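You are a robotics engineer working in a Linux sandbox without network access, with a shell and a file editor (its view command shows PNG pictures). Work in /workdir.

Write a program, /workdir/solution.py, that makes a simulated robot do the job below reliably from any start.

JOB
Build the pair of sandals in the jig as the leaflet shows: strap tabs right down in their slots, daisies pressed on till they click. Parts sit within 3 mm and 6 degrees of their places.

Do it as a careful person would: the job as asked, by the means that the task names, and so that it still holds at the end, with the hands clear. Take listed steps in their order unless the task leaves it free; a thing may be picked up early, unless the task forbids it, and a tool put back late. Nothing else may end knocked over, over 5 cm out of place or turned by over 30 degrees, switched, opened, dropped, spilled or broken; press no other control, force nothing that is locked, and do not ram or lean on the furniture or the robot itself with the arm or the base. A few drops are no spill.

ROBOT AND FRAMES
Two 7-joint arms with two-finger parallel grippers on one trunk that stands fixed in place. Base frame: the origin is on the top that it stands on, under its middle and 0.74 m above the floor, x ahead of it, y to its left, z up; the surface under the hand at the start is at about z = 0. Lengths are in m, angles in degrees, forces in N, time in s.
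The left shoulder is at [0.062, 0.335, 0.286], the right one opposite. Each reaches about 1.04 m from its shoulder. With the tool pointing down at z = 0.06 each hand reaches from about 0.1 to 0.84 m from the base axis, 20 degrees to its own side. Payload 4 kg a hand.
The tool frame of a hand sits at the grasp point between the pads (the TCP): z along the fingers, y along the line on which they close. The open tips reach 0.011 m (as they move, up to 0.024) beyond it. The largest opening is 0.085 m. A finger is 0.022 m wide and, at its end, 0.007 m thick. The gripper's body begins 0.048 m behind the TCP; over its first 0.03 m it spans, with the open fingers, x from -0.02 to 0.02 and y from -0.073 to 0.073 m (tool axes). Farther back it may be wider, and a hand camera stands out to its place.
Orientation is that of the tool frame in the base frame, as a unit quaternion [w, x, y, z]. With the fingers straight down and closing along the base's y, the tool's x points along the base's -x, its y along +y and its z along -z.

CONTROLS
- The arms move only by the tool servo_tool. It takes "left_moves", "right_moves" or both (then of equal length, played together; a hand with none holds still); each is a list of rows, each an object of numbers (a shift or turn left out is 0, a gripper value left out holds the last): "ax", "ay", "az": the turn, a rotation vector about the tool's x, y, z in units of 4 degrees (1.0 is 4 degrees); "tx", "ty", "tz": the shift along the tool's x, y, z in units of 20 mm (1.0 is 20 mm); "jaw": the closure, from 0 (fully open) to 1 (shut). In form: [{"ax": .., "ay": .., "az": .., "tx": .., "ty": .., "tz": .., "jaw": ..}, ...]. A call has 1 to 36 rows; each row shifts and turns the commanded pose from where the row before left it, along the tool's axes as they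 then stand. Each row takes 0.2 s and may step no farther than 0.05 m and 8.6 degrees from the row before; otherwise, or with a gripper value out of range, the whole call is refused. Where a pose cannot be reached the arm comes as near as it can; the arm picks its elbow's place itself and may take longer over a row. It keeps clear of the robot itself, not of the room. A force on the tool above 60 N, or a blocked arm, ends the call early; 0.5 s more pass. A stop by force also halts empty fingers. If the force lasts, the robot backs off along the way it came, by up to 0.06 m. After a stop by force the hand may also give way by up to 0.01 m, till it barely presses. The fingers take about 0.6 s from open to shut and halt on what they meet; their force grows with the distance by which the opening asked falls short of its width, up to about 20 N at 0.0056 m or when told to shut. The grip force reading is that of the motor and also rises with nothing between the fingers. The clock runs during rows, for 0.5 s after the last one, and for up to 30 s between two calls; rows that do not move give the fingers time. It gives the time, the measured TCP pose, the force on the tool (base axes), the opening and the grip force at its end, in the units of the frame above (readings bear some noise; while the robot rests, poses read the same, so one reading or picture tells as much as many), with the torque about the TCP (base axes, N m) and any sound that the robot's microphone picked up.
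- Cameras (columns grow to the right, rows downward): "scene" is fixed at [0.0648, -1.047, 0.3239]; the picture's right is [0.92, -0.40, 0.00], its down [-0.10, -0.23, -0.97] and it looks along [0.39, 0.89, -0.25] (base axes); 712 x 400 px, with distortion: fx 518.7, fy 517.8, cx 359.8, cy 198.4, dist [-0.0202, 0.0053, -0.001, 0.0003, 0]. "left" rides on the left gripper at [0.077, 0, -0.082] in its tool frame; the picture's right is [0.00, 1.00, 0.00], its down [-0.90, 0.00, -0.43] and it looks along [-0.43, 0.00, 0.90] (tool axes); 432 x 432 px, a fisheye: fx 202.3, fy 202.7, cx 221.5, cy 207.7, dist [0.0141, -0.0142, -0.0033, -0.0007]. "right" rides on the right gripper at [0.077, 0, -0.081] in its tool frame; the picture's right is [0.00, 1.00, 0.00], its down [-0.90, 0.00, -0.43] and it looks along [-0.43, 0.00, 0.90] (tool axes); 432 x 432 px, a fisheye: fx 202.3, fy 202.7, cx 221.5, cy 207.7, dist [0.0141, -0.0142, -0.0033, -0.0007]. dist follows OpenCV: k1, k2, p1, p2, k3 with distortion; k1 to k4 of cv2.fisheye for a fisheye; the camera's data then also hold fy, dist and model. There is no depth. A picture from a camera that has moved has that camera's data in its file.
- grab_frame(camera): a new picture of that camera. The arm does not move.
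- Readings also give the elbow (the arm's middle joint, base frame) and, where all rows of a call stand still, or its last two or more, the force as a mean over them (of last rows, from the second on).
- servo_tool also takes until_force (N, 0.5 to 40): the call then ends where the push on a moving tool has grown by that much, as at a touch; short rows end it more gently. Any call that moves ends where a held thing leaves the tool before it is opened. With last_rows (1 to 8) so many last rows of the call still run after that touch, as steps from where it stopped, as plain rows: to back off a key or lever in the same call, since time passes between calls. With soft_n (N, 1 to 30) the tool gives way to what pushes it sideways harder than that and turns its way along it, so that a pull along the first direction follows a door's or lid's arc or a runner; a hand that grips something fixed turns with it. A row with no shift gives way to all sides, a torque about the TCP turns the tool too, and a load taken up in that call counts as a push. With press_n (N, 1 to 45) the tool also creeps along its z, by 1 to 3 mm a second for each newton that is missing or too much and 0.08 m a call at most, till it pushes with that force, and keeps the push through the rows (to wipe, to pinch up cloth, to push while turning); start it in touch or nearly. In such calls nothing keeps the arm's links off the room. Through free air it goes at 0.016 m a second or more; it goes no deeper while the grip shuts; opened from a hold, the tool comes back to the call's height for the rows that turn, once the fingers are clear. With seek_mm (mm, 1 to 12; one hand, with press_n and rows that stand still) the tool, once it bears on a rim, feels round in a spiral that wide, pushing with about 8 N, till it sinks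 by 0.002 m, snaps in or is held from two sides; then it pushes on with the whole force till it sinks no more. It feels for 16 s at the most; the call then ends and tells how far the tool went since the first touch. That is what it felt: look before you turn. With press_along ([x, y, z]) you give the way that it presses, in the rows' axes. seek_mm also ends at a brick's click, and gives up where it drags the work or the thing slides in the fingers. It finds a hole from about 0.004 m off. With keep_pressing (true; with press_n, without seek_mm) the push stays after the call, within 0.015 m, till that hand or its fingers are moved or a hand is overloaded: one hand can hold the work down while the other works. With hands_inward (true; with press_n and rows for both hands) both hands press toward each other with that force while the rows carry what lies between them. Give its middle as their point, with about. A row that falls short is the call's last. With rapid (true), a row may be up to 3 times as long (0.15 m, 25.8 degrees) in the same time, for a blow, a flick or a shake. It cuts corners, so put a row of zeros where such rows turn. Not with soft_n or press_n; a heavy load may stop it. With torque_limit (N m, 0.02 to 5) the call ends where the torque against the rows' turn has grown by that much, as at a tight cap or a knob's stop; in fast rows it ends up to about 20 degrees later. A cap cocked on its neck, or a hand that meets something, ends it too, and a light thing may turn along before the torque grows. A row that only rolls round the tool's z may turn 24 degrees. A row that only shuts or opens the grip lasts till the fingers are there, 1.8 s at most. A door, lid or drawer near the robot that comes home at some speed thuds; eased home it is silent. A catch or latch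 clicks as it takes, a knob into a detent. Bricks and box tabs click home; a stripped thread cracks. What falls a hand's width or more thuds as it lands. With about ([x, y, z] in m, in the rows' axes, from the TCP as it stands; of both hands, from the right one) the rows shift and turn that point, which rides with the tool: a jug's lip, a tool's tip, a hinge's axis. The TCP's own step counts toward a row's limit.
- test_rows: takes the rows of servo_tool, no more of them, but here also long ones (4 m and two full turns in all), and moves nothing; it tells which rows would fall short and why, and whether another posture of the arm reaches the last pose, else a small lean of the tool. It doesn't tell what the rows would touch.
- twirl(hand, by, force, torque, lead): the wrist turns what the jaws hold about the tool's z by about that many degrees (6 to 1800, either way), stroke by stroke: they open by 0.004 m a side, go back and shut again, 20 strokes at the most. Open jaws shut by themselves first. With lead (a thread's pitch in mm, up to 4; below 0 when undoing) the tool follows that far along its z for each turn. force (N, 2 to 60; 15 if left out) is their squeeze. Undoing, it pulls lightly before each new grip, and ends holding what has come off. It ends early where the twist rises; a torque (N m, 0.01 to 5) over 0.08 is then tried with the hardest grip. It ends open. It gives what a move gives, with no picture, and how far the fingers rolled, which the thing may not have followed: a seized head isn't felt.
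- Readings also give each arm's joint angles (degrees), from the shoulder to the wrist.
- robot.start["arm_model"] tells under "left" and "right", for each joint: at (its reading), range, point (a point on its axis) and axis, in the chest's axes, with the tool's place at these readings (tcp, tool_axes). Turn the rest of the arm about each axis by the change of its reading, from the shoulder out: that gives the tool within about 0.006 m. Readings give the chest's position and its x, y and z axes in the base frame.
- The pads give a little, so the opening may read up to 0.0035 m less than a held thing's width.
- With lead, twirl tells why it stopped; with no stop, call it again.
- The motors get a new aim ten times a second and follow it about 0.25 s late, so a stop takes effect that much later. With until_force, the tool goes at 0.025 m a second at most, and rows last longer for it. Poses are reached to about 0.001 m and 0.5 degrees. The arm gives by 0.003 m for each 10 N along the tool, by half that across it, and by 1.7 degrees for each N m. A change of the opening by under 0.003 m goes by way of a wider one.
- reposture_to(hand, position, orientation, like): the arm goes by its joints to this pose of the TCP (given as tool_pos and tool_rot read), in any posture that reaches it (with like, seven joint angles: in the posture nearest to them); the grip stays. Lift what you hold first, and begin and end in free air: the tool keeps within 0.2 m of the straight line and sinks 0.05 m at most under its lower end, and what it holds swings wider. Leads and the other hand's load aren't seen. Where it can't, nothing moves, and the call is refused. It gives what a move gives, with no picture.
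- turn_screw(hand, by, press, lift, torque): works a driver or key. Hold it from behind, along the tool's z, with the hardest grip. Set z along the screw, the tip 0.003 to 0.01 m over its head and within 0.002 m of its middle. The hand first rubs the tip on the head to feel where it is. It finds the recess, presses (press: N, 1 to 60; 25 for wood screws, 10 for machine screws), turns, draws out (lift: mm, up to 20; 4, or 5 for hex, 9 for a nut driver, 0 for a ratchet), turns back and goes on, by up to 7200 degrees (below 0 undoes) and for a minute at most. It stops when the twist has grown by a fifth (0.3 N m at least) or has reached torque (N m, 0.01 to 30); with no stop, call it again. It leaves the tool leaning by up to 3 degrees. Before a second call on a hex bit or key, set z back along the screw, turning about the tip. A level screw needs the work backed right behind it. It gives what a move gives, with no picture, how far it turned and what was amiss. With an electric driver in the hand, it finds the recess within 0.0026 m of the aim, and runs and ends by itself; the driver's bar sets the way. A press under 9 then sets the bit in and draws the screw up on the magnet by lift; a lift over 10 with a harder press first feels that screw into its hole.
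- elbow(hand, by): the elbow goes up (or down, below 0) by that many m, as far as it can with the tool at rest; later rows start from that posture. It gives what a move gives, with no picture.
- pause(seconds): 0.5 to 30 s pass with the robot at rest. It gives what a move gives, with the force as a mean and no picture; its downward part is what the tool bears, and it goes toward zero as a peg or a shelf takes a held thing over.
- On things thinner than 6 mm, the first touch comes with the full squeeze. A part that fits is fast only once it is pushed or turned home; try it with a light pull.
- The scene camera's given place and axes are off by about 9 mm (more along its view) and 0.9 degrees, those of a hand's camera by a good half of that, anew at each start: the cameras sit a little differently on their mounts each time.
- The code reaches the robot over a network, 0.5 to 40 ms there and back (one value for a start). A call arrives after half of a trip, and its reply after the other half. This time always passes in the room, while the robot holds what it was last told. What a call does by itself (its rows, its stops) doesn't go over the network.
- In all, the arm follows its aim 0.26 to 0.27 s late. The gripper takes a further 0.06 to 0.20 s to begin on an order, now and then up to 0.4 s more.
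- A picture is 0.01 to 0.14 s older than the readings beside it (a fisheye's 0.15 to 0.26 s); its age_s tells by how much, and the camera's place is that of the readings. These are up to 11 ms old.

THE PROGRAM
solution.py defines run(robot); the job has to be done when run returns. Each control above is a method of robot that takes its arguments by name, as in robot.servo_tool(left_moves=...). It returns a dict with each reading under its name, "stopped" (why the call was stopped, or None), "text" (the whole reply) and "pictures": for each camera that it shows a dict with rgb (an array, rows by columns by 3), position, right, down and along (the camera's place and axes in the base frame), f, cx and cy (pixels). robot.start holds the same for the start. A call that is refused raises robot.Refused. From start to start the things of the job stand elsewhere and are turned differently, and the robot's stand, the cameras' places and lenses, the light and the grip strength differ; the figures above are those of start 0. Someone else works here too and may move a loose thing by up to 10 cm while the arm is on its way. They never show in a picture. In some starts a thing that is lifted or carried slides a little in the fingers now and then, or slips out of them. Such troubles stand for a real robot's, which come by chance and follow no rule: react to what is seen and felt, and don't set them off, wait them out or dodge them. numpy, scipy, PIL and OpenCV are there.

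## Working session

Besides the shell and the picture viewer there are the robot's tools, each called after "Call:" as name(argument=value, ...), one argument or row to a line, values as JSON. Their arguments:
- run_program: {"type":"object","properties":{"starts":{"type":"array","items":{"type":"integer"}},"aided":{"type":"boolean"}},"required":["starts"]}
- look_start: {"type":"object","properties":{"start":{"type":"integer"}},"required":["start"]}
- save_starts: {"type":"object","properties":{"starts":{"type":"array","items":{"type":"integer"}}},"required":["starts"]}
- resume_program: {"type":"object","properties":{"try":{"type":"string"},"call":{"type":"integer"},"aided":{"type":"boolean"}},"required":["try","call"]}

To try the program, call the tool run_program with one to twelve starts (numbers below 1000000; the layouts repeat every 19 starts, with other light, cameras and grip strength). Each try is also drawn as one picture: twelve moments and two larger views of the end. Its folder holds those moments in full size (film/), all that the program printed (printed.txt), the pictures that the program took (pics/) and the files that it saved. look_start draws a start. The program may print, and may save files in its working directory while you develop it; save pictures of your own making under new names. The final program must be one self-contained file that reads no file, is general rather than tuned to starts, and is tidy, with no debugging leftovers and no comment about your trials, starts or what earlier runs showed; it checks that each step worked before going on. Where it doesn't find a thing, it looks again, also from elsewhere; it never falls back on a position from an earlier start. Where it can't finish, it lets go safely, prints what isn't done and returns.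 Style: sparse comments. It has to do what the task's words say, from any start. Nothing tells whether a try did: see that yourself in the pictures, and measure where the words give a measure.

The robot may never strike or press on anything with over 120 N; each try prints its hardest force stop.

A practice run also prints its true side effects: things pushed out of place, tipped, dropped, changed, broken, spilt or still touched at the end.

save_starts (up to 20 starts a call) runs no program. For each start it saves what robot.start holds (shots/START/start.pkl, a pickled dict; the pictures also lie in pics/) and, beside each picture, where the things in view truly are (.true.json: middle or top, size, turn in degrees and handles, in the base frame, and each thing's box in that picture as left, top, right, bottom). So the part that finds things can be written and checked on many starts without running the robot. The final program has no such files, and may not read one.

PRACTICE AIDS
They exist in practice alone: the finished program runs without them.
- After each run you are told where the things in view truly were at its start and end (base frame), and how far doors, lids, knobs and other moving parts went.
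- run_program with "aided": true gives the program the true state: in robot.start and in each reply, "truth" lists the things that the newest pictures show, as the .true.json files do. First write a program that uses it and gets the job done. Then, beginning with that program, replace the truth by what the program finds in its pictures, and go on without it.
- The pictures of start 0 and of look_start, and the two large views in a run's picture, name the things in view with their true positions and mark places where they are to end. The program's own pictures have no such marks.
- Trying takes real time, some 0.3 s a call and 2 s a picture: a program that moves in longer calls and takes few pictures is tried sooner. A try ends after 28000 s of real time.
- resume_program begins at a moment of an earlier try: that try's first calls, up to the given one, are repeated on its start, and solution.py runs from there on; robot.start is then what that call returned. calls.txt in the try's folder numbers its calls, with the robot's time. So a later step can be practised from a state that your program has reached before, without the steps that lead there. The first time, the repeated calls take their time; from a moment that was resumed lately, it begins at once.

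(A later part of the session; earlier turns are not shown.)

```bash
cd /workdir && cat src/40_arm.py src/50_plan.py
```

```text
# ---------------------------------------------------------------- the arms

UPPER_ARM, FOREARM, HAND = 0.4208, 0.3143, 0.3095
WIDEST = 0.085
STAND_OFF = 0.07
STIFFNESS = 2200
DOWN = turn("x", 180)


class Setback(Exception):
    """A step did not go as it was meant to."""


def pointing_down(x, y, z, yaw=0.0):
    return shift(x, y, z) @ turn("z", yaw) @ DOWN


def wrist_of(tool):
    return tool[..., :3, 3] - HAND * tool[..., :3, 2]


def straight(start, end, step=0.04):
    change = difference(end, start)
    distance, angle = apart(end, start)
    count = int(max(distance / step, angle / 7)) + 1
    return [nudged(start, change * (i + 1) / count) for i in range(count)]


class Arm:
    def __init__(self, robot, name):
        self.robot, self.name, self.side = robot, name, SIDES[name]
        axes = robot.start["arm_model"][name]["point"]
        self.shoulder = np.add(robot.start["chest position"], (*axes[0][:2], axes[1][2]))
        self.held, self.grip, self.clicked = None, None, False
        self.bias = np.zeros(3)
        self.mount = Mount(robot.start["pictures"][name], robot.start[f"{name}_tool_pos"])
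        self.read(robot.start)
        self.shot = Shot(robot.start["pictures"][name], self.mount, self.opening)

    def read(self, reply):
        w, x, y, z = reply[f"{self.name}_tool_rot"]
        axes = Rotation.from_quat([x, y, z, w]).as_matrix()
        self.pose = make_pose(axes, reply[f"{self.name}_tool_pos"] - self.bias)
        self.opening = reply[f"{self.name}_gripper_width"]
        self.force = np.array(reply[f"{self.name}_wrist_force"])
        self.joints = np.array(reply[f"{self.name}_joint angles"])
        for sound in re.findall("snap|click|pop", reply.get("heard") or ""):
            self.clicked = sound != "pop"
        self.reply = reply

    def look(self):
        picture = self.robot.grab_frame(camera=self.name)["pictures"][self.name]
        self.shot = Shot(picture, self.mount, self.opening)
        self.bias += (self.pose - self.shot.tool)[:3, 3]
        self.pose = self.shot.tool
        keep(self, picture)  #dbg
        return self.shot

    def bearing(self, point):
        way = point - self.shoulder
        return np.arctan2(way[..., 1], way[..., 0]) / DEG

    def skeleton(self, tool):
        """Shoulder, elbow (held upward), wrist and TCP."""
        wrist = wrist_of(tool)
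        span = np.linalg.norm(wrist - self.shoulder, axis=-1, keepdims=True)
        out = (wrist - self.shoulder) / span
        along = (span ** 2 + UPPER_ARM ** 2 - FOREARM ** 2) / (2 * span)
        rise = np.sqrt(np.maximum(UPPER_ARM ** 2 - along ** 2, 0)) * unit(UP - out[..., 2:] * out)
        return [self.shoulder, self.shoulder + along * out + rise, wrist, tool[..., :3, 3]]

    def twist(self, tool):
        """How far the hand is turned from having its camera on the far side."""
        return wrap(heading(tool @ DOWN) - self.bearing(wrist_of(tool)))

    def strain(self, tool, slack=0):
        """How awkward each pose is for the arm; infinite where a joint comes near its stop."""
        shoulder, elbow, wrist, tcp = self.skeleton(tool)
        tilt = 180 - lean(tool)
        span = np.linalg.norm(wrist - shoulder, axis=-1)
        forward = 90 - angle_between(elbow - shoulder, (wrist - shoulder) * (1, 1, 0))
        bend = angle_between(wrist - elbow, tool[..., :3, 2])
        twist = abs(self.twist(tool)) + 0.6 * tilt
        across = np.maximum(-self.side * wrist[..., 1], -self.side * tcp[..., 1])
        excess = [(0.264 - span) / 0.01, (span - 0.705) / 0.015, (10 - forward) / 3,
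                  (bend - 106) / 6, (tilt - 70) / 5, (twist - 155) / 10,
                  (abs(self.bearing(wrist)) - 110) / 10, (across - 0.26) / 0.08]
        tight = np.max([(0.3 - span) / 0.04, (span - 0.65) / 0.04, (16 - forward) / 6,
                        (across - 0.05) / 0.15], 0).clip(0)
        cost = (twist / 140) ** 4 + tight ** 2 + np.maximum(bend - 90, 15 - bend).clip(0) / 20
        return cost + np.where(np.max(excess, 0) > slack, np.inf, 0)

    def effort(self, tool):
        """The strain of coming in to a grasp."""
        return np.maximum(self.strain(tool), self.strain(tool @ shift(z=-STAND_OFF), slack=0.5))

    def sweep(self, waypoints):
        """Poses a row apart through the waypoints, turning the way that the wrist can."""
        states = []
        for pose in waypoints:
            yaw = self.bearing(wrist_of(pose)) + self.twist(pose)
            tilt = rotation_vector((turn("z", -yaw) @ pose @ DOWN)[:3, :3]) / DEG
            states.append(np.r_[pose[:3, 3], tilt, yaw])
        legs = np.diff(states, axis=0)
        rows = np.maximum(np.linalg.norm(legs[:, :3], axis=1) / 0.04, np.linalg.norm(legs[:, 3:], axis=1) / 7)
        poses = []
        for first, leg, count in zip(states, legs, np.ceil(rows - 0.01).astype(int)):
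            for state in first + leg * np.linspace(0, 1, count + 1)[1:, None]:
                tilt = make_pose(rotation_matrix(state[3:6] * DEG), 0)
                poses.append(shift(*state[:3]) @ turn("z", state[6]) @ tilt @ DOWN)
        return poses

    def rows(self, poses):
        steps = (inverse(a) @ b for a, b in zip([self.pose] + poses, poses))
        values = (np.r_[step[:3, 3] / 0.02, rotation_vector(step[:3, :3]) / (4 * DEG)] for step in steps)
        return [dict(zip(("tx", "ty", "tz", "ax", "ay", "az"), row.tolist())) for row in values]

    def can_follow(self, poses):
        poses = poses[::-(1 + len(poses) // 37)][::-1] or [self.pose]
        reply = self.robot.test_rows(**{f"{self.name}_moves": self.rows(poses)})
        tested(reply)  #dbg
        return f"{self.name} hand would fall short" not in reply

    def follow(self, poses, opening=None, still=2, **options):
        rows = self.rows(poses) + [{} for _ in range(still)]
        if opening is not None:
            rows[0]["jaw"] = float(np.clip(1 - opening / WIDEST, 0, 1))
        last = poses[-1] if poses else self.pose  #dbg
        for first in range(0, len(rows), 36):
            self.read(self.robot.servo_tool(**{f"{self.name}_moves": rows[first:first + 36]}, **options))
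            trace(self, last, len(rows), options)  #dbg
            if self.reply["stopped"]:
                return False
        return True

    def move(self, goal, step=0.04, **options):
        return self.follow(straight(self.pose, goal, step), **options)

    def set_opening(self, opening):
        self.follow([], opening)

    def push(self, force, rows, direction=-UP, **options):
        along = (direction @ self.pose[:3, :3]).tolist()
        self.follow([], still=rows, press_n=force, press_along=along, **options)

    def ease(self):
        """Takes the load off the hand without lifting it."""
        for _ in range(3):
            if self.force[2] > 3:
                self.move(shift(z=(self.force[2] - 1.5) / STIFFNESS) @ self.pose, 5 * MM)

    def unwind(self, x, y, z):
        """Goes by the joints to a posture with the elbow up and the wrist straight."""
        bearing = self.bearing(np.array([x, y, z]))
        tool = pointing_down(x, y, z, bearing)
        upper, fore = np.arccos(unit(np.diff(self.skeleton(tool), axis=0))[:2, 2]) / DEG
        like = np.array([-self.side * bearing, upper, 0, fore - upper, 0, 180 - fore, 0])
        orientation = np.roll(Rotation.from_matrix(tool[:3, :3]).as_quat(), 1)
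        with suppress(self.robot.Refused):
            self.read(self.robot.reposture_to(hand=self.name, position=tool[:3, 3].tolist(),
                                              orientation=orientation.tolist(), like=like.tolist()))
        trace(self, tool, "UNWIND", {})  #dbg
        self.follow([])


# ---------------------------------------------------------------- grasps and clear ways

Grasp = namedtuple("Grasp", "tool width opening cost final")
# Where the foot's sides run nearly parallel: x, y, yaw, width and cost.
ACROSS_FOOT = [(-27, 4.1, 2, 57, 0), (-50, 2.9, 2, 58, 1.5), (42, 0.3, -8, 75, 4)]
# Yaw from a petal, width, cost and the steepest pitch.
ACROSS_DAISY = [(22.5, 27, 0, 60), (0, 28.4, 1.5, 30), (11, 28, 2, 15), (-11, 28, 2, 15)]
HAND_CORNERS = np.array([(0.1, 0, -0.08, 1), (-0.057, 0, -0.08, 1)])


def make_grasps(tip, attitude, width, cost, final):
    """Grasps with the finger tips' middle at `tip` (mm), the camera on either side."""
    tool = shift(*np.multiply(tip, MM)) @ attitude @ DOWN @ shift(z=-tip_reach(width * MM))
    return [Grasp(tool @ turn("z", flip), width * MM, min(WIDEST, (width + play) * MM), cost + extra, final)
            for flip in (0, 180) for play, extra in ((18, 0), (8, 0.6))]


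def flat_grasps(x, y, yaw, width, pitches, cost=0.0):
    grasps = []
    for pitch in pitches:
        rise = 11 * np.sin(pitch * DEG)
        tip = transform(turn("z", yaw), (-np.clip(rise, -6, 6), 0, 1.3 + abs(rise))) + (x, y, 0)
        grasps += make_grasps(tip, turn("z", yaw) @ turn("y", pitch), width,
                              cost + abs(pitch) / 12, abs(pitch) <= 20)
    return grasps


def strap_grasps(kind):
    """Across the legs, coming from any side."""
    half = STRAPS[kind]["width"] / 2
    width, height = 2 * shape_of(kind).most[1] / MM, STRAPS[kind]["widest"]
    grasps = []
    for pitch in range(-165, 181, 15):
        attitude = turn("y", pitch)
        tip, *corners = transform(attitude, [(0, 0, -10), (11, 0, -10), (-11, 0, -10)]) + (0, 0, height)
        if abs(pitch) <= 15:
            tip[2] += max(0, TAB_LENGTH + 1.5 - min(corner[2] for corner in corners))
        elif abs(pitch) < 165:
            way = -np.sign(pitch)
            tip[0] -= way * max(0, max(way * corner[0] for corner in corners) - half + 1.5)
        grasps += make_grasps(tip, attitude, width, 0.7 * bool(pitch), abs(pitch) <= 15)
        for skew in (12, -12):
            axis, wider = ("x", 1) if abs(abs(pitch) - 90) <= 30 else ("z", 3)
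            grasps += make_grasps(tip, turn(axis, skew) @ attitude, width + wider, 3.5, False)
    return grasps


def band_grasps(kind):
    """Across the band's edges, at the crown or at a leg."""
    strap, grasps = STRAPS[kind], []
    leg, crown = shape_of(kind).most[1] / MM - 1, strap["arch"][-1][1]
    places = {0: (0, 0, crown), 90: (0, leg, strap["widest"]), -90: (0, -leg, strap["widest"])}
    for (outward, place), slant in product(places.items(), range(-60, 61, 15)):
        attitude = turn("z", 90) @ turn("y", outward + slant)
        grasps += make_grasps(transform(attitude, (0, 0, -10)) + place, attitude, strap["width"], 4, False)
    return grasps


@lru_cache(maxsize=None)
def grasps_for(kind, side):
    if kind in STRAPS:
        return strap_grasps(kind) + band_grasps(kind)
    if kind == "daisy":
        return [grasp for petal, (yaw, width, cost, steepest) in product(range(0, 180, 45), ACROSS_DAISY)
                for grasp in flat_grasps(0, 0, petal + yaw, width, range(-steepest, steepest + 1, 15), cost)]
    return [grasp for x, y, yaw, width, cost in ACROSS_FOOT
            for grasp in flat_grasps(x, y * side, yaw * side, width, range(-30, 31, 10), cost)]


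class Scene:
    """What stands on the table, as last seen."""

    def __init__(self):
        self.fixtures = [Thing("trunk", np.eye(4))]
        self.board = self.leaflet = self.jig = None
        self.loose, self.built = [], {}

    def things(self, without=None):
        things = [self.board, self.leaflet, self.jig, *self.loose, *self.built.values()]
        return [thing for thing in things if thing is not None and thing is not without]

    def screens(self, without=None):
        """The things tall enough to hide others."""
        return [thing for thing in self.things(without) if thing.kind in ("leaflet", "daisy", *STRAPS)]

    def room(self, body, within, without=None):
        within = min(within, (body.shape.skin @ body.pose[2, :3]).min() + body.pose[2, 3])
        for thing in self.fixtures + self.things(without):
            within = thing.gap(body, within)
        return within

    def hand_room(self, tool, opening, within, without=None):
        for body, margin in zip(hand_things(tool, opening), (0, 4 * MM, 7 * MM)):
            within = self.room(body, within + margin, without) - margin
            if within < -3 * MM:
                break
        return within

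    def tool_for(self, part, pose, grasp):
        """Where the tool holds the part at that pose, kept off what it rests on; None if blocked."""
        tool = pose @ grasp.tool
        lacking = MM - self.room(hand_things(tool, grasp.width)[0], MM, part)
        tool = shift(z=lacking) @ tool
        stages = [(0, grasp.width)] + [(back, grasp.opening) for back in (0, 0.015, 0.04, STAND_OFF)]
        rooms = (self.hand_room(tool @ shift(z=-back), opening, MM, part) for back, opening in stages)
        return tool if lacking < 3 * MM and all(room > 0.4 * MM for room in rooms) else None

    def tightness(self, part, pose, grasp):
        tool = self.tool_for(part, pose, grasp)
        if tool is None:
            return np.inf
        bodies = zip(hand_things(shift(z=3 * MM) @ tool, grasp.opening), (4 * MM, 0.018, 0.025))
        return sum(2 - 2 * self.room(body, ample, part) / ample for body, ample in bodies)

    def free_spots(self, part):
        """Places on the board that lie apart from each other, with the room the part would have."""
        points = np.vstack([transform(thing.pose, thing.shape.skin) for thing in self.things(part)[1:]]
                           + [transform(self.board.pose, prism.skin(0.01)) for prism in self.board.shape.prisms[1:]])
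        grid = product(np.arange(-0.08, 0.13, 0.02), np.arange(-0.4, 0.41, 0.02))
        spots = [spot for spot in grid if min(self.board.shape.most[:2] - np.abs(spot)) > 0.06]
        spots = transform(self.board.pose, at_height(spots, THICKNESS["board"] * MM))
        rooms = np.minimum(cKDTree(points[:, :2]).query(spots[:, :2])[0] - part.shape.radius, 0.04)
        kept = []
        for i in np.argsort(-rooms - 0.1 * spots[:, 0]):
            if rooms[i] > -0.045 * abs(part.side) and all(np.linalg.norm(spots[i] - spots[j]) > 0.07 for j in kept):
                kept.append(i)
        return [(spots[i], rooms[i]) for i in kept[:8]]

    def resting_poses(self, part):
        """Poses in which the part may be put down for a while, with what each costs."""
        overturned = lean(part.pose) > 100
        attitudes = [np.eye(4), turn("y", 180)] if overturned else [np.eye(4)]
        if part.kind in STRAPS:
            attitudes += [turn("y", 90), turn("y", -90)]
        if part.kind == "daisy" and overturned:
            attitudes += [turn("y", 68) @ turn("z", yaw) for yaw in np.arange(22.5, 360, 45)]
        for attitude, (spot, room) in product(attitudes, self.free_spots(part)):
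            pose = attitude @ shift(*-part.shape.middle)
            pose = shift(z=-transform(pose, part.shape.skin)[:, 2].min()) @ pose
            for yaw in range(0, 360, 20):
                yield 8 - room / 0.02 + lean(pose) / 90, shift(*spot) @ turn("z", yaw) @ pose

    def is_vacant(self, part, pose):
        body = Body(part.shape, pose)
        return (self.board.gap(Body(part.shape, shift(z=5 * MM) @ pose), 5 * MM) > 4 * MM
                and all(thing.gap(body, 0.012) > 0.01 for thing in self.things(part)[1:]))


def cheapest_steps(costs, dues):
    """The (pose, hold) pairs that lead from pose 0 to a pose without a due, at the least cost."""
    lying = np.where(dues == 0, 0, np.inf)
    for _ in range(6):
        held = (costs + lying[:, None]).min(0)
        lying = np.minimum(lying, (costs + held).min(1) + dues)
    steps, pose = [], 0
    while dues[pose] and np.isfinite(costs[pose] + held).any():
        hold = np.argmin(costs[pose] + held)
        steps += [(pose, hold), (np.argmin(costs[:, hold] + lying), hold)]
        pose = steps[-1][0]
    return steps


def plan_move(scene, arms, part, goals, failed):
    """The arm and grasp to take the part with, and the goal or stop on the way to carry it to."""
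    dues, poses = zip((np.inf, part.pose), *((0, goal) for goal in goals), *scene.resting_poses(part))
    holds, stack = list(product(arms, grasps_for(part.kind, part.side))), np.array(poses)
    costs = np.full((len(poses), len(holds)), np.inf, np.float32)
    for i, (arm, grasp) in enumerate(holds):
        tools = stack @ grasp.tool
        usable = (lean(tools) > 110) & ((tools[:, 2] @ HAND_CORNERS.T).min(1) > 0)
        repeats = sum(0.5 + 2 * np.exp(-(apart(grasp.tool, other.tool)[1] / 18) ** 2)
                      for hand, other in failed if hand is arm)
        costs[usable, i] = arm.effort(tools[usable]) + (grasp.cost + repeats + arms.index(arm)) / 2
    checked = set()
    while steps := cheapest_steps(costs, np.array(dues)):
        if checked.issuperset(steps):
            log("plan", *["%s%.0f/%.0f(%.1f)" % (holds[h][0].name[0], lean(poses[p]), 180 - lean(poses[p] @ holds[h][1].tool), costs[p, h]) for p, h in steps], len(checked))  #dbg
            pose, hold = steps[1]
            return *holds[hold], poses[pose]
        for pose, hold in set(steps) - checked:
            costs[pose, hold] += scene.tightness(part, poses[pose], holds[hold][1])
            if pose > len(goals) and not scene.is_vacant(part, poses[pose]):
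                costs[pose] = np.inf
        checked.update(steps)
    raise Setback(f"the hands cannot get at the {part.kind}")
```

```bash
cd /workdir && cat src/60_work.py; cat src/90_dbg.py
```

```text
# ---------------------------------------------------------------- handling

SURE = 0.5


def placed(pose, **coordinates):
    pose = pose.copy()
    for axis, value in coordinates.items():
        pose["xyz".index(axis), 3] = value
    return pose


class Worker(Arm):
    """An arm that keeps clear of the scene while it looks at, takes and puts down things."""

    def __init__(self, robot, name, scene):
        super().__init__(robot, name)
        self.scene, self.partner = scene, None
        place = np.array([0.43, 0.52 * self.side, 0.2])
        self.rest = pointing_down(*place, self.bearing(place))

    def room(self, tool, opening, within):
        within = self.scene.hand_room(tool, opening, within, self.held)
        if self.held:
            within = self.scene.room(Body(self.held.shape, tool @ inverse(self.grip)), within, self.held)
        own, other = (np.linspace(joints[:-1], joints[1:], 8).reshape(-1, 3)
                      for joints in (self.skeleton(tool), self.partner.skeleton(self.partner.pose)))
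        return min(within, cdist(own, other).min() - 0.16)

    def routes(self, goal):
        yield [self.pose, goal]
        for rise in (0, 0.025, 0.05, 0.09, 0.15, 0.24):
            top = max(self.pose[2, 3], goal[2, 3]) + rise
            a, b = placed(self.pose, z=top), placed(goal, z=top)
            plain = [pointing_down(*pose[:3, 3], self.bearing(pose[:3, 3])) for pose in (a, b)]
            for vias in ([], [placed(a, x=0.38), placed(b, x=0.38)], plain[:1], plain[1:],
                         [make_pose(b[:3, :3], a[:3, 3])], [make_pose(a[:3, :3], b[:3, 3])],
                         [placed(pose, x=0.38) for pose in plain]):
                yield [self.pose, a, *vias, b, goal]

    def detours(self, goal):
        random = np.random.default_rng(0)
        for _ in range(200):
            first, second = random.uniform((-1, -1, 0), 1, (2, 3)) * random.uniform(0.03, 0.25, (2, 1))
            yield [self.pose, shift(*first) @ self.pose, shift(*second) @ goal, goal]

    def clear_ways(self, goal, opening, routes, margin):
        ends = [(end, self.room(end, opening, margin + 2 * MM) - 1.5 * MM) for end in (self.pose, goal)]

        def needed(room, distance):
            return min(margin, max(room + 0.1 * distance, min(room + 0.5 * distance, 0)))

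        def passable(tool):
            least = min(needed(room, apart(tool, end)[0]) for end, room in ends)
            return self.room(tool, opening, margin + MM) > least

        for way in sorted(map(self.sweep, routes(goal)), key=len):
            halves = (nudged(a, difference(b, a) / 2) for a, b in zip([self.pose] + way, way))
            if (np.isfinite(self.strain(np.array(way + [goal]), slack=1)).all()
                    and all(map(passable, chain(way[::-3], way[-2::-3], way[-3::-3], halves)))):
                yield way

    def way_to(self, goal, opening):
        trials = [(self.routes, 0.012), (self.routes, 0.005), (self.detours, 0.005)]
        ways = (islice(self.clear_ways(goal, opening, *trial), 3) for trial in trials)
        return next(filter(self.can_follow, chain(*ways)), None)

    def travel(self, goal, opening=None):
        widest = max(self.opening, opening or 0)
        if abs(self.joints[2]) > 55 or abs(self.joints[4]) > 100 and lean(goal @ DOWN) < 28:
            self.straighten()
        way = self.way_to(goal, widest)
        if way is None:
            self.straighten()
            way = self.way_to(goal, widest)
        if way is None:
            raise Setback(f"the {self.name} hand has no clear way")
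        arrived = self.follow(way, opening)
        self.check_hold()
        distance, angle = apart(self.pose, goal)
        if not arrived or distance > 0.015 or angle > 5:
            raise Setback(f"the {self.name} hand did not get where it was sent")

    def straighten(self):
        """Rises into free air and undoes what the joints have wound up."""
        self.move(placed(self.pose, z=max(self.pose[2, 3], 0.22)), until_force=10)
        self.move(placed(self.pose, x=min(self.pose[0, 3], 0.42)))
        y = np.clip(self.pose[1, 3], self.shoulder[1] - 0.3, self.shoulder[1] + 0.3)
        self.unwind(0.42, y, 0.22)
        self.check_hold()

    def park(self):
        if apart(self.pose, self.rest)[0] > 0.02:
            self.travel(self.rest)

    def view(self, thing, earlier=(), distance=0.2):
        """A picture of the thing, from another direction than the earlier ones."""
        target, options = thing.middle, []
        for twist, pitch, aside, farther in product(
                range(-120, 121, 30), (25, 0, -15), (0, -0.4, 0.4), (0, 0.04, 0.1)):
            attitude = (turn("z", self.bearing(target) + twist) @ DOWN @ turn("y", pitch))[:3, :3]
            ahead = unit(np.array([aside, 0, 1])) * (distance + farther)
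            tool = make_pose(attitude, target - attitude @ transform(CAMERA, ahead))
            eye = (tool @ CAMERA)[:3, 3]
            way, angle = apart(tool, self.pose)
            sameness = sum(max(0, 42 - angle_between(eye - target, shot.eye - target)) for shot in earlier)
            cost = max(way / 0.4, angle / 70) + self.strain(tool) + farther / 0.03
            options.append((cost + sameness / 5 + abs(angle_between(eye - target, UP) - 26) / 12, tool, eye))
        points = transform(shift(z=5 * MM) @ thing.pose, thing.shape.skin[::10])
        options = sorted((option for option in options if np.isfinite(option[0])), key=itemgetter(0))
        usable = (tool for hidden, (_, tool, eye) in product((0.3, 0.7), options)
                  if tool[2, 3] > 0.1 and self.room(tool, WIDEST, 0.02) > 0.018
                  and all(screen.blocks(eye, points).mean() < hidden for screen in self.scene.screens(thing)))
        for tool in islice(usable, 0, 9, 4):
            with suppress(Setback):
                self.travel(tool, WIDEST)
                return self.look()
        raise Setback(f"the {self.name} hand has no view of the {thing.kind}")

    def views(self, thing, count, distance):
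        shots = []
        for _ in range(count):
            shots.append(self.view(thing, shots, distance))
        return shots

    def close_ups(self, part):
        return self.views(part, 2, 0.21 if part.side else 0.17)

    def clasp(self, part, grasp):
        self.partner.park()
        self.set_opening(grasp.opening)
        self.travel(part.pose @ grasp.tool @ shift(z=-STAND_OFF))
        fit = Fit(part.shape, [self.look()], part.pose, leeway(3, 0.3, 0.7, 3), others=self.scene.things(part))
        note("hover", part, fit)  #dbg
        if fit.quality < 0.65 * part.quality or apart(fit.pose, part.pose)[0] > 5 * MM:
            raise Setback(f"the {part.kind} is no longer where it was")
        part.pose = fit.pose
        tool = self.scene.tool_for(part, part.pose, grasp)
        if tool is None or not all(self.move(tool @ shift(z=-back), until_force=5) for back in (0.01, 0)):
            raise Setback(f"the fingers cannot get round the {part.kind}")
        x, _, z = (inverse(part.pose @ grasp.tool) @ self.pose)[:3, 3]
        self.set_opening(0)
        log("width", self.opening, grasp.width, "off %.1f %.1f" % (x * 1e3, z * 1e3))  #dbg
        if not -5 * MM < self.opening - grasp.width < 4 * MM:
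            self.set_opening(grasp.opening)
            raise Setback(f"the fingers did not close on the {part.kind}")
        self.held, self.grip = part, grasp.tool @ shift(x, 0, z)

    def take(self, part, grasp):
        self.clasp(part, grasp)
        self.move(shift(z=0.025) @ self.pose, 0.01)
        self.see_grip()

    def check_hold(self):
        part = self.held
        if part:
            part.pose = self.pose @ inverse(self.grip)
            if self.opening < 0.018:
                self.held = None
                part.pose = placed(part.pose, z=0.01)
                raise Setback(f"the {part.kind} slipped out of the fingers")

    def see_grip(self):
        """Measures how the held part sits between the fingers."""
        self.check_hold()
        part, shot = self.held, self.look()
        pads = shot.tool @ shift(z=0.014)
        depth, pitch = (0.05, 0.2) if part.kind == "daisy" else (1.5, 6)
        spread = np.array([3 * MM, 0.4 * MM, depth * MM, 1.5 * DEG, pitch * DEG, 1.5 * DEG])

        def fit_after(slide):
            guess = pads @ slide @ inverse(self.grip @ shift(z=0.014))
            return Fit(part.shape, [shot], guess, spread, (8, 5, 3, 2), frame=pads)

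        fit = fit_after(np.eye(4))
        squared = make_pose(rotation_matrix(np.cross(self.grip[1, :3], (0, self.grip[1, 1], 0))), 0)
        slides = [squared, shift(x=0.01), shift(x=-0.01), shift(z=0.008), turn("y", 12), turn("y", -12)]
        for slide in slides if fit.quality < (0.45 if part.kind == "daisy" else 0.7) else ():
            other = fit_after(slide)
            fit = other if other.quality > fit.quality + 0.1 else fit
        log("grip", np.round(difference(inverse(shot.tool) @ fit.pose, inverse(self.grip)) * [1e3, 1e3, 1e3, 57, 57, 57], 1), "q %.2f" % fit.quality); draw(shot, part.shape, fit.pose)  #dbg
        if fit.quality < 0.35:
            raise Setback(f"the {part.kind} sits oddly in the fingers")
        part.pose, self.grip = fit.pose, inverse(fit.pose) @ shot.tool
        return shot

    def vantages(self, base, above):
        """Tool poses that hold the part near that pose but aside, so that the camera sees the base."""
        points = transform(base.pose, np.vstack([edges.rows[::3, 0] for edges in base.shape.edges]))
        asides = product((0, -0.03, -0.06), (0, 0.04, -0.04))
        if self.held.side:
            asides = product((0, -0.03, 0.03), (0.085, -0.085, 0.12, -0.12))
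        options, screens = [], [thing for thing in self.scene.screens(base) if thing is not self.held]
        for aside, rise in product(asides, (0, 0.02, 0.04, 0.07)):
            facing = turn("z", heading(above @ self.grip @ DOWN))
            pose = shift(*transform(facing, (*aside, rise))) @ above
            tool = pose @ self.grip
            if self.room(tool, self.opening, 0.01) > 8 * MM:
                seen = self.shot.taken_from(tool).shows(points, [Body(self.held.shape, pose), *screens])
                way = np.linalg.norm(aside) + rise
                options.append((way / 0.01 + self.strain(tool, slack=0.5) - 14 * seen.mean(), tool))
        return [tool for _, tool in sorted(options, key=itemgetter(0))] or [above @ self.grip]

    def press_home(self, goal, depth):
        """Lowers the held part into its seat; if it does not go in, lifts it off again."""
        def height():
            self.check_hold()
            log("   at", np.round(difference(self.held.pose, goal) * [1e3, 1e3, 1e3, 57, 57, 57], 1), self.force)  #dbg
            return self.held.pose[2, 3] - goal[2, 3]

        # The arm strays less when it creeps under a light push than when it follows rows.
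        self.travel(shift(z=depth + 0.012) @ goal @ self.grip)
        self.push(3, 5)
        self.see_grip()
        self.move(shift(z=depth + 3 * MM) @ goal @ self.grip, 2 * MM, still=0)
        self.clicked = False
        self.push(5, round(depth / (2 * MM)) + 5)
        if self.held.kind == "daisy":
            height()  #dbg
            if not self.clicked:
                self.push(16, 3, seek_mm=3)
            home = self.clicked
        else:
            if height() < depth - MM:
                self.push(13, 6)
            home = height() < 2.2 * MM
        if not home:
            self.ease()
            self.move(shift(z=depth + 0.01 - height()) @ self.pose, 3 * MM)
        return home

    def release(self):
        self.ease()
        self.held.pose, self.held = self.pose @ inverse(self.grip), None
        self.set_opening(self.opening + 0.01)
        self.move(self.pose @ shift(z=-STAND_OFF), 0.02)

    def find_rest(self):
        """Somewhere to put the held part down."""
        scene, part = self.scene, self.held
        grasp = Grasp(self.grip, self.opening, self.opening + 0.01, 0, False)
        moves = [(cost + self.effort(pose @ self.grip) + apart(pose @ self.grip, self.pose)[1] / 200, pose)
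                 for cost, pose in scene.resting_poses(part)]
        for cost, pose in sorted(moves, key=itemgetter(0)):
            if np.isfinite(cost) and scene.is_vacant(part, pose) and scene.tool_for(part, pose, grasp) is not None:
                return pose
        raise Setback(f"there is nowhere to put the {part.kind} down")

    def put_down(self, pose):
        self.travel(shift(z=0.02) @ pose @ self.grip)
        self.see_grip()
        self.move(shift(z=6 * MM) @ pose @ self.grip, 0.01)
        self.move(shift(z=-3 * MM) @ pose @ self.grip, 2 * MM, until_force=2.5)
        self.release()

    def recover(self):
        """Sets down what the hand holds and draws it back."""
        if self.held:
            with suppress(Setback):
                self.put_down(self.find_rest())
        if self.held:
            self.move(placed(self.pose, z=0), 0.01, until_force=2.5)
            self.release()
        elif self.pose[2, 3] < 0.15:
            self.move(self.pose @ shift(z=-STAND_OFF), 0.02)


import pickle, time, re
DBG = dict(n=0, calls=0, clock=0.0, log=None, shot=None)
def log(*a):
    if DBG["log"] is None: DBG["log"] = open("log.txt", "w", buffering=1)
    print("%4d %5.0f" % (DBG["calls"], DBG["clock"]), *a, file=DBG["log"])
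def show(T): return '[%.1f %.1f %.1f] yaw %.1f lean %.1f' % (*T[:3, 3] * 1000, heading(T), lean(T))
def keep(arm, picture):
    DBG["calls"] += 1
    p = dict(picture); p.update(hand=arm.name, width=arm.opening, mount=vars(arm.mount),
        held=arm.held and (arm.held.kind, arm.held.side, arm.grip))
    pickle.dump(p, open("p%03d.pkl" % DBG["calls"], "wb"))
    DBG["shot"] = Shot(picture, arm.mount, arm.opening)
def trace(arm, goal, rows, options):
    DBG["calls"] += 1; r = arm.reply; DBG["clock"] = r["clock"]
    extra = [l for l in r["text"].split("\n") if not re.match(r"\s*(left_|right_|chest|clock|left joints allow|right joints allow)", l)]
    log("   .", arm.name, rows, {k: v for k, v in options.items() if k != "press_along"} or "", "err %.1f %.1f" % (apart(arm.pose, goal)[0] * 1e3, apart(arm.pose, goal)[1]),
        np.round(arm.pose[:3, 3] * 1e3, 1), "F", arm.force, "J", arm.joints.round().astype(int), "w %.1f" % (arm.opening * 1e3), re.sub("; the commanded pose[a-z ,']*| \\((left|right) hand\\)", "", " ".join(extra)).replace("the force on the tool changed by as much as was asked", "touch"))
def tested(reply):
    DBG["calls"] += 1
    if DBG["calls"] < 12 or len(reply) > DBG.setdefault("ok", len(reply)) or "hand would" in reply["text"]: log("TEST", reply["text"])
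def draw(shot, shape, pose, others=()):
    k = min(4.0, 150 / np.ptp(shot.project(transform(pose, shape.skin)), axis=0).max() * 1.9)
    im = cv2.resize(shot.rgb[..., ::-1].astype(np.uint8), None, fx=k, fy=k, interpolation=cv2.INTER_CUBIC)
    for e in shape.edges:
        P, px, n = visible_edges(shot, shape, e, pose, others)
        if not len(P): continue
        off, ok = find_edges(shot, e, px, n, 2)
        for p, o, g in zip(px, off, ok):
            cv2.circle(im, tuple(int(round(v * 8)) for v in (p + 0.5) * k - 0.5), 5, (0, 255, 0) if g and abs(o) < 0.7 else (0, 255, 255) if g else (255, 0, 0), -1, cv2.LINE_AA, 3)
    px = shot.project(transform(pose, shape.skin)); c = (px.min(0) + px.max(0)) / 2 * k
    im = cv2.getRectSubPix(im, (360, 360), tuple(float(round(v)) for v in c)); DBG["n"] += 1
    cv2.putText(im, str(DBG["calls"]), (4, 16), 0, 0.5, (0, 255, 255))
    cv2.imwrite("d%03d_%03d.jpg" % (DBG["calls"], DBG["n"]), im)
def note(what, part, fit, shots=None):
    log(what, part.kind, show(fit.pose), "d", np.round(difference(fit.pose, part.pose) * [1e3, 1e3, 1e3, 57, 57, 57], 1), "q %.2f" % fit.quality)
    for s in shots or [DBG["shot"]]: draw(s, part.shape, fit.pose)
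def save_state(job):
    sc = job.scene; t = lambda x: (x.kind, x.pose, x.side, x.quality)
    pickle.dump(dict(fixtures=[t(x) for x in sc.fixtures], board=t(sc.board), leaflet=t(sc.leaflet), jig=t(sc.jig), loose=[t(x) for x in sc.loose],
        built={k: t(x) for k, x in sc.built.items()}, calls=DBG["calls"], arms={s: dict(shoulder=a.shoulder, pose=a.pose, opening=a.opening, joints=a.joints, mount=vars(a.mount)) for s, a in job.arms.items()}),
        open("s%03d.pkl" % DBG["calls"], "wb"))
def load_state(robot, S):
    def t(x):
        thing = Thing(*x[:3]); thing.quality = x[3]; return thing
    job = Job.__new__(Job); job.robot = robot; job.scene = sc = Scene(); job.arms = {}; DBG["calls"] = S["calls"]
    sc.fixtures, sc.loose = [t(x) for x in S["fixtures"]], [t(x) for x in S["loose"]]
    sc.board, sc.leaflet, sc.jig, sc.built = t(S["board"]), t(S["leaflet"]), t(S["jig"]), {k: t(x) for k, x in S["built"].items()}
    for name, s in SIDES.items():
        a = job.arms[s] = Worker.__new__(Worker); d = dict(S["arms"][s]); a.mount = Mount.__new__(Mount); vars(a.mount).update(d.pop("mount")); vars(a).update(d)
        a.robot, a.name, a.side, a.scene, a.held, a.grip, a.clicked = robot, name, s, sc, None, None, False; a.bias = np.zeros(3)
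        p = np.array([0.43, 0.52 * s, 0.2]); a.rest = pointing_down(*p, a.bearing(p))
        if robot: a.read(robot.start)
    for s, a in job.arms.items(): a.partner = job.arms[-s]
    return job
np.set_printoptions(suppress=True, linewidth=200)
```

```bash
cd /workdir && cat src/70_task.py
```

```text
# ---------------------------------------------------------------- the job

# What each part sits on, and how far it sinks from its first touch.
Step = namedtuple("Step", "base depth")
STEPS = {
    "sole": Step("print", 8 * MM),
    "cork": Step("sole", 20 * MM),
    "footbed": Step("cork", 4 * MM),
    "toe strap": Step("footbed", TAB_LENGTH * MM),
    "instep strap": Step("footbed", TAB_LENGTH * MM),
    "daisy": Step("toe strap", (STUD_TOP - STUD_FOOT) * MM),
}
OFFSETS = [(0, 0), (0, 0), *circle(0, 0, 1.3 * MM, 6)]
HEIGHTS = (0.006, 0.03, 0.054, 0.08)


class Disarray(Setback):
    """What has been built so far may have moved."""


def seats(kind, side):
    """The equally good poses of a part in the frame of what it sits on."""
    top = THICKNESS.get(STEPS[kind].base, STUD_FOOT)
    if kind == "daisy":
        return [shift(z=top * MM) @ turn("z", yaw) for yaw in range(0, 360, 45)]
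    if kind in STRAPS:
        x, y = STRAPS[kind]["place"]
        seat = shift(x * MM, y * side * MM, (top - TAB_LENGTH) * MM)
        return [seat, seat @ turn("z", 180)]
    return [shift(z=top * MM)]


class Job:
    def __init__(self, robot):
        self.scene = Scene()
        self.arms = {side: Worker(robot, name, self.scene) for name, side in SIDES.items()}
        for side, arm in self.arms.items():
            arm.partner = self.arms[-side]

    def missing(self):
        return [step for step in product(STEPS, SIDES.values()) if step not in self.scene.built]

    def base(self, kind, side):
        return self.scene.built[STEPS[kind].base, side]

    def goals(self, kind, side):
        return [self.base(kind, side).pose @ seat for seat in seats(kind, side)]

    def nearest_goal(self, part, side):
        return min(self.goals(part.kind, side), key=lambda goal: apart(goal, part.pose)[1])

    def half(self, side):
        """On which of the robot's sides that sandal lies."""
        return side if self.scene.jig.pose[1, 1] > -0.3 else -side

    def close_ups(self, thing, side):
        """Two pictures of the thing, and the arm that took them with the other out of its way."""
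        nearer = self.arms[1 if thing.middle[1] > self.scene.jig.middle[1] - 0.15 * self.half(side) else -1]
        for arm in (nearer, nearer.partner):
            with suppress(Setback):
                arm.partner.park()
                return arm, arm.close_ups(thing)
        return nearer, []

    def prepare(self):
        scene, arms = self.scene, self.arms.values()
        shots = [arm.shot for arm in arms]
        for y, z in ((0.4, 0.3), (0.2, 0.33), (0.55, 0.33)):
            for arm in arms:
                arm.move(placed(arm.pose, x=0.4, z=0.36))
                arm.unwind(0.45, y * arm.side, z)
                shots.append(arm.look())
                arm.mount.grey = grey_of(shot.middle_colours() for shot in shots if shot.mount is arm.mount)
            scene.jig = find_jig(shots)
            log("jig", show(scene.jig.pose), scene.jig.quality)  #dbg
            if scene.jig.quality > 0.4:
                break
        else:
            raise Setback("the jig is not to be found")
        for arm in arms:
            arm.partner.park()
            shots += self.calibrate(arm) + self.overview(arm)
        scene.board, scene.leaflet, wall = find_furniture(shots)
        scene.fixtures.append(wall)
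        for side in SIDES.values():
            place = shift(0, side * FOOT_APART * MM, THICKNESS["jig"] * MM)
            scene.built["print", side] = Thing("print", scene.jig.pose @ place, side)
        log("furniture", [show(thing.pose) for thing in (scene.board, scene.leaflet, wall)])  #dbg
        for kind in STEPS:
            found = find_parts(kind, shots, [scene.leaflet])
            scene.loose += [part for part in found[:2] if part.quality > 0.3]
            log("survey", kind, [(part.side, show(part.pose), "%.2f" % part.quality) for part in found[:3]])  #dbg

    def calibrate(self, arm):
        jig, shots = self.scene.jig, []
        for swing in (0, 20):
            for out, height, twist, pitch in ((0.04, 0.19, -75, 0), (0.11, 0.2, 0, -20),
                                              (0.04, 0.19, 85, 0), (0.14, 0.35, 30, 0)):
                yaw = turn("z", arm.bearing(jig.middle) + twist * arm.side + swing)
                eye = shift(*jig.pose[:2, 3]) @ yaw @ shift(out, 0, height)
                tool = eye @ DOWN @ turn("y", pitch) @ shift(*-CAMERA[:3, 3])
                arm.follow(arm.sweep([arm.pose, tool]), still=3)
                shots.append(arm.look())
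            ring = along_outline(1.2 * jig.shape.prisms[0].outline, 5 * MM)[0]
            arm.mount.grey = grey_of(shot.colours(transform(jig.pose, at_height(ring, 0))) for shot in shots)
            pose, quality = calibrate(arm.mount, shots, jig.pose)
            log("calibrated", show(pose), quality)  #dbg
            if quality > SURE:
                jig.pose = pose
                return shots
            arm.mount.error = np.eye(4)
            jig.pose = find_jig(shots).pose
        raise Setback(f"the {arm.name} camera cannot be calibrated")

    def overview(self, arm, nearer=0.0):
        shots = []
        for x, y, z, yaw in ((0.42, 0.22, 0.25, 75), (0.52, 0.36, 0.31, 0), (0.42, 0.52, 0.25, -75)):
            y = self.scene.jig.pose[1, 3] + (y - 2 * nearer) * arm.side
            with suppress(Setback):
                arm.travel(pointing_down(x - nearer, y, z, yaw * arm.side), WIDEST)
            shots.append(arm.look())
        return shots

    def refind_jig(self, arm, side):
        """Finds a sandal's top layer again and carries the jig and the rest along with it."""
        scene = self.scene
        mark = [scene.built[kind, side] for kind in THICKNESS if (kind, side) in scene.built][-1]
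        found = [thing for thing in find_parts(mark.kind, arm.views(mark, 3, 0.33), (), mark.pose[2, 3])
                 if thing.side == mark.side and abs(thing.pose[2, 3] - mark.pose[2, 3]) < 4 * MM]
        if found and found[0].quality > SURE and apart(found[0].pose, mark.pose)[0] > 4 * MM:
            change = levelled(found[0].pose, 0) @ inverse(levelled(mark.pose, 0))
            log("JIG MOVED", show(change))  #dbg
            for thing in (scene.jig, *scene.built.values()):
                thing.pose = change @ thing.pose

    def measure(self, part, pose, shots):
        """Whether the pictures show the part at about that pose; if so, it is moved there."""
        others = self.scene.things(part)
        poses = [pose]
        if part.kind in STRAPS:
            poses += strap_poses(part.kind, shots, transform(pose, part.shape.middle))
        best = confirmed([Thing(part.kind, pose, part.side) for pose in poses], shots, others)[0]
        if part.kind == "daisy" and lean(best.pose) < 7:
            best.pose = levelled(best.pose)
            confirmed([best], shots, others, leeway(3, 3, 0.01, 5))
        note("locate", Thing(part.kind, pose, part.side), best, shots)  #dbg
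        if best.quality < SURE or self.is_twin(part, best):
            return False
        part.pose, part.quality = best.pose, best.quality
        return True

    def is_twin(self, part, thing):
        return any(other.kind == part.kind and np.linalg.norm(other.middle - thing.middle) < 0.018
                   for other in self.scene.things(part))

    def sightings(self, part, shots):
        """Where else in the pictures the part may be, the likeliest first."""
        screens = [self.scene.leaflet, *self.scene.built.values()]
        found = [thing for height in HEIGHTS for thing in find_parts(part.kind, shots, screens, height)
                 if thing.side == part.side and thing.quality > 0.25 and not self.is_twin(part, thing)]
        log("sightings", [(show(thing.pose), "%.2f" % thing.quality) for thing in distinct(found)])  #dbg
        return distinct(found)[:2]

    def searches(self, arm, part):
        """Sets of pictures that take in more and more of the table."""
        with suppress(Setback):
            arm.partner.park()
            yield arm.views(part, 3, 0.33)
        for nearer in (0, 0.08):
            shots = []
            for arm in self.arms.values():
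                arm.partner.park()
                shots += self.overview(arm, nearer)
            yield shots

    def locate(self, part, side):
        """Measures the part from close by, wherever it is, and returns the arm that did so."""
        arm, shots = self.close_ups(part, side)
        if shots and self.measure(part, part.pose, shots):
            return arm
        for views in filter(None, chain([shots], self.searches(arm, part))):
            for sighting in self.sightings(part, views):
                arm, shots = self.close_ups(sighting, side)
                if shots and self.measure(part, sighting.pose, shots):
                    return arm
        raise Setback(f"the {part.kind} is not to be found")

    def is_seated(self, part, side, shots):
        goal = self.nearest_goal(part, side)
        fit = Fit(part.shape, shots, goal, leeway(3, 3, 0.2, 5), others=self.scene.things(part))
        rise = (transform(fit.pose, part.shape.skin) - transform(goal, part.shape.skin))[:, 2]
        distance, angle = apart(levelled(fit.pose, goal[2, 3]), goal)
        note("seated rise %.1f" % (np.abs(rise).max() * 1e3), Thing(part.kind, goal, part.side), fit, shots)  #dbg
        seated = (fit.quality > 0.45 and np.abs(rise).max() < 2.5 * MM
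                  and (distance < 3.5 * MM if part.kind == "daisy" else distance < 5 * MM and angle < 5))
        if seated:
            part.pose = levelled(fit.pose, goal[2, 3])
        return seated

    def aim(self, arm, base, seat):
        """Holds the part beside its seat and measures both in one picture."""
        above = shift(z=STEPS[arm.held.kind].depth + 0.022) @ base.pose @ seat
        for tool in arm.vantages(base, above)[:9:4]:
            arm.travel(tool)
            shots, others = [arm.see_grip()], self.scene.things(base)
            fit = max((Fit(base.shape, shots, base.pose, leeway(10, 0.1, 0.01, 10), reaches, others)
                       for reaches in ((3, 2), (9, 6, 3, 2))), key=lambda fit: fit.quality)
            note("base", base, fit, shots)  #dbg
            if fit.quality > 0.45 and apart(fit.pose, base.pose)[0] < 8 * MM:
                base.pose = fit.pose
                return
        raise Disarray(f"the {base.kind} is no longer where it was")

    def insert(self, arm, seat, side):
        kind = arm.held.kind
        base = self.base(kind, side)
        for offset in OFFSETS:
            self.aim(arm, base, seat)
            if arm.press_home(shift(*offset) @ base.pose @ seat, STEPS[kind].depth):
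                arm.release()
                if kind == "daisy" and not arm.clicked:
                    raise Setback("the daisy came off again")
                return
            log("RETRY")  #dbg
        raise Disarray(f"the {kind} does not go home")

    def square_daisy(self, side):
        """A daisy can spin on its stud; this turns a petal back toward the toe."""
        daisy = self.scene.built["daisy", side]
        goal = self.nearest_goal(daisy, side)
        for _ in range(3):
            if apart(daisy.pose, goal)[1] < 3.5:
                return
            log("SQUARE", apart(daisy.pose, goal))  #dbg
            try:
                arm, grasp, _ = plan_move(self.scene, list(self.arms.values()), daisy, [goal], [])
                arm.clasp(daisy, grasp)
                arm.move(make_pose(goal[:3, :3], daisy.pose[:3, 3]) @ arm.grip)
                arm.release()
                self.is_seated(daisy, side, arm.close_ups(daisy))
            except Setback:
                self.recover()

    def pick_part(self, kind, side):
        """The loose part nearest to its side; one not seen so far is first looked for at the jig."""
        scene, own = self.scene, side if kind in THICKNESS else 0
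        parts = [part for part in scene.loose if (part.kind, part.side) == (kind, own)]
        if not parts:
            parts = [Thing(kind, scene.jig.pose, own)]
            scene.loose += parts
        return max(parts, key=lambda part: self.half(side) * part.middle[1])

    def recover(self):
        for arm in self.arms.values():
            arm.recover()

    def mount(self, kind, side):
        part, failed, setbacks = self.pick_part(kind, side), [], 0
        for _ in range(20):
            tried = []
            try:
                arm, goals = self.locate(part, side), self.goals(kind, side)
                arm, grasp, target = plan_move(self.scene, [arm, arm.partner], part, goals, failed)
                tried = [(arm, grasp)]
                arm.take(part, grasp)
                if not any(target is goal for goal in goals):
                    arm.put_down(target)
                    continue
                self.insert(arm, inverse(self.base(kind, side).pose) @ target, side)
                if not any(self.is_seated(part, side, arm.close_ups(part)) for _ in range(2)):
                    raise Setback(f"the {kind} does not sit in its place")
                self.scene.loose.remove(part)
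                self.scene.built[kind, side] = part
                return
            except Setback as setback:
                log("SETBACK", setback)  #dbg
                failed += tried
                setbacks += 1
                if setbacks == 10:
                    raise
                self.recover()
                if isinstance(setback, Disarray):
                    with suppress(Setback):
                        self.refind_jig(arm, side)
                    self.review(side)
                    if self.missing()[0] != (kind, side):
                        return
        raise Setback(f"the {kind} cannot be turned the right way")

    def review(self, side):
        """Looks a sandal over and counts what is out of place as loose again."""
        built = self.scene.built
        parts = [built[kind, side] for kind in STEPS if (kind, side) in built]
        exposed = [part for part in parts if part.kind not in THICKNESS] or parts[-1:]
        shots = exposed and self.close_ups(exposed[0], side)[1]
        for part in exposed:
            again = (self.close_ups(part, side)[1] for _ in range(2))
            if ((STEPS[part.kind].base, side) not in built
                    or not any(views and self.is_seated(part, side, views) for views in chain([shots], again))):
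                log("UNSEATED", part.kind, side)  #dbg
                self.scene.loose.append(built.pop((part.kind, side)))

    def build(self):
        for _ in range(4 * len(STEPS)):
            kind, side = self.missing()[0]
            log("=====", kind, side); save_state(self)  #dbg
            self.mount(kind, side)
            if ("daisy", side) in self.scene.built:
                self.square_daisy(side)
            for side in () if self.missing() else SIDES.values():
                self.review(side)
            if not self.missing():
                return
        raise Setback("parts keep coming loose")


def run(robot):
    job = Job(robot)
    try:
        job.prepare()
        job.build()
        print("Both sandals are built.")
    except (Setback, robot.Refused) as trouble:
        names = {side: name for name, side in SIDES.items()}
        undone = ", ".join(f"{names[side]} {kind}" for kind, side in job.missing())
        print(f"Stopped: {trouble}. Not done: {undone}.")
    for arm in job.arms.values():
        with suppress(Setback, robot.Refused):
            arm.recover()
            arm.park()
```

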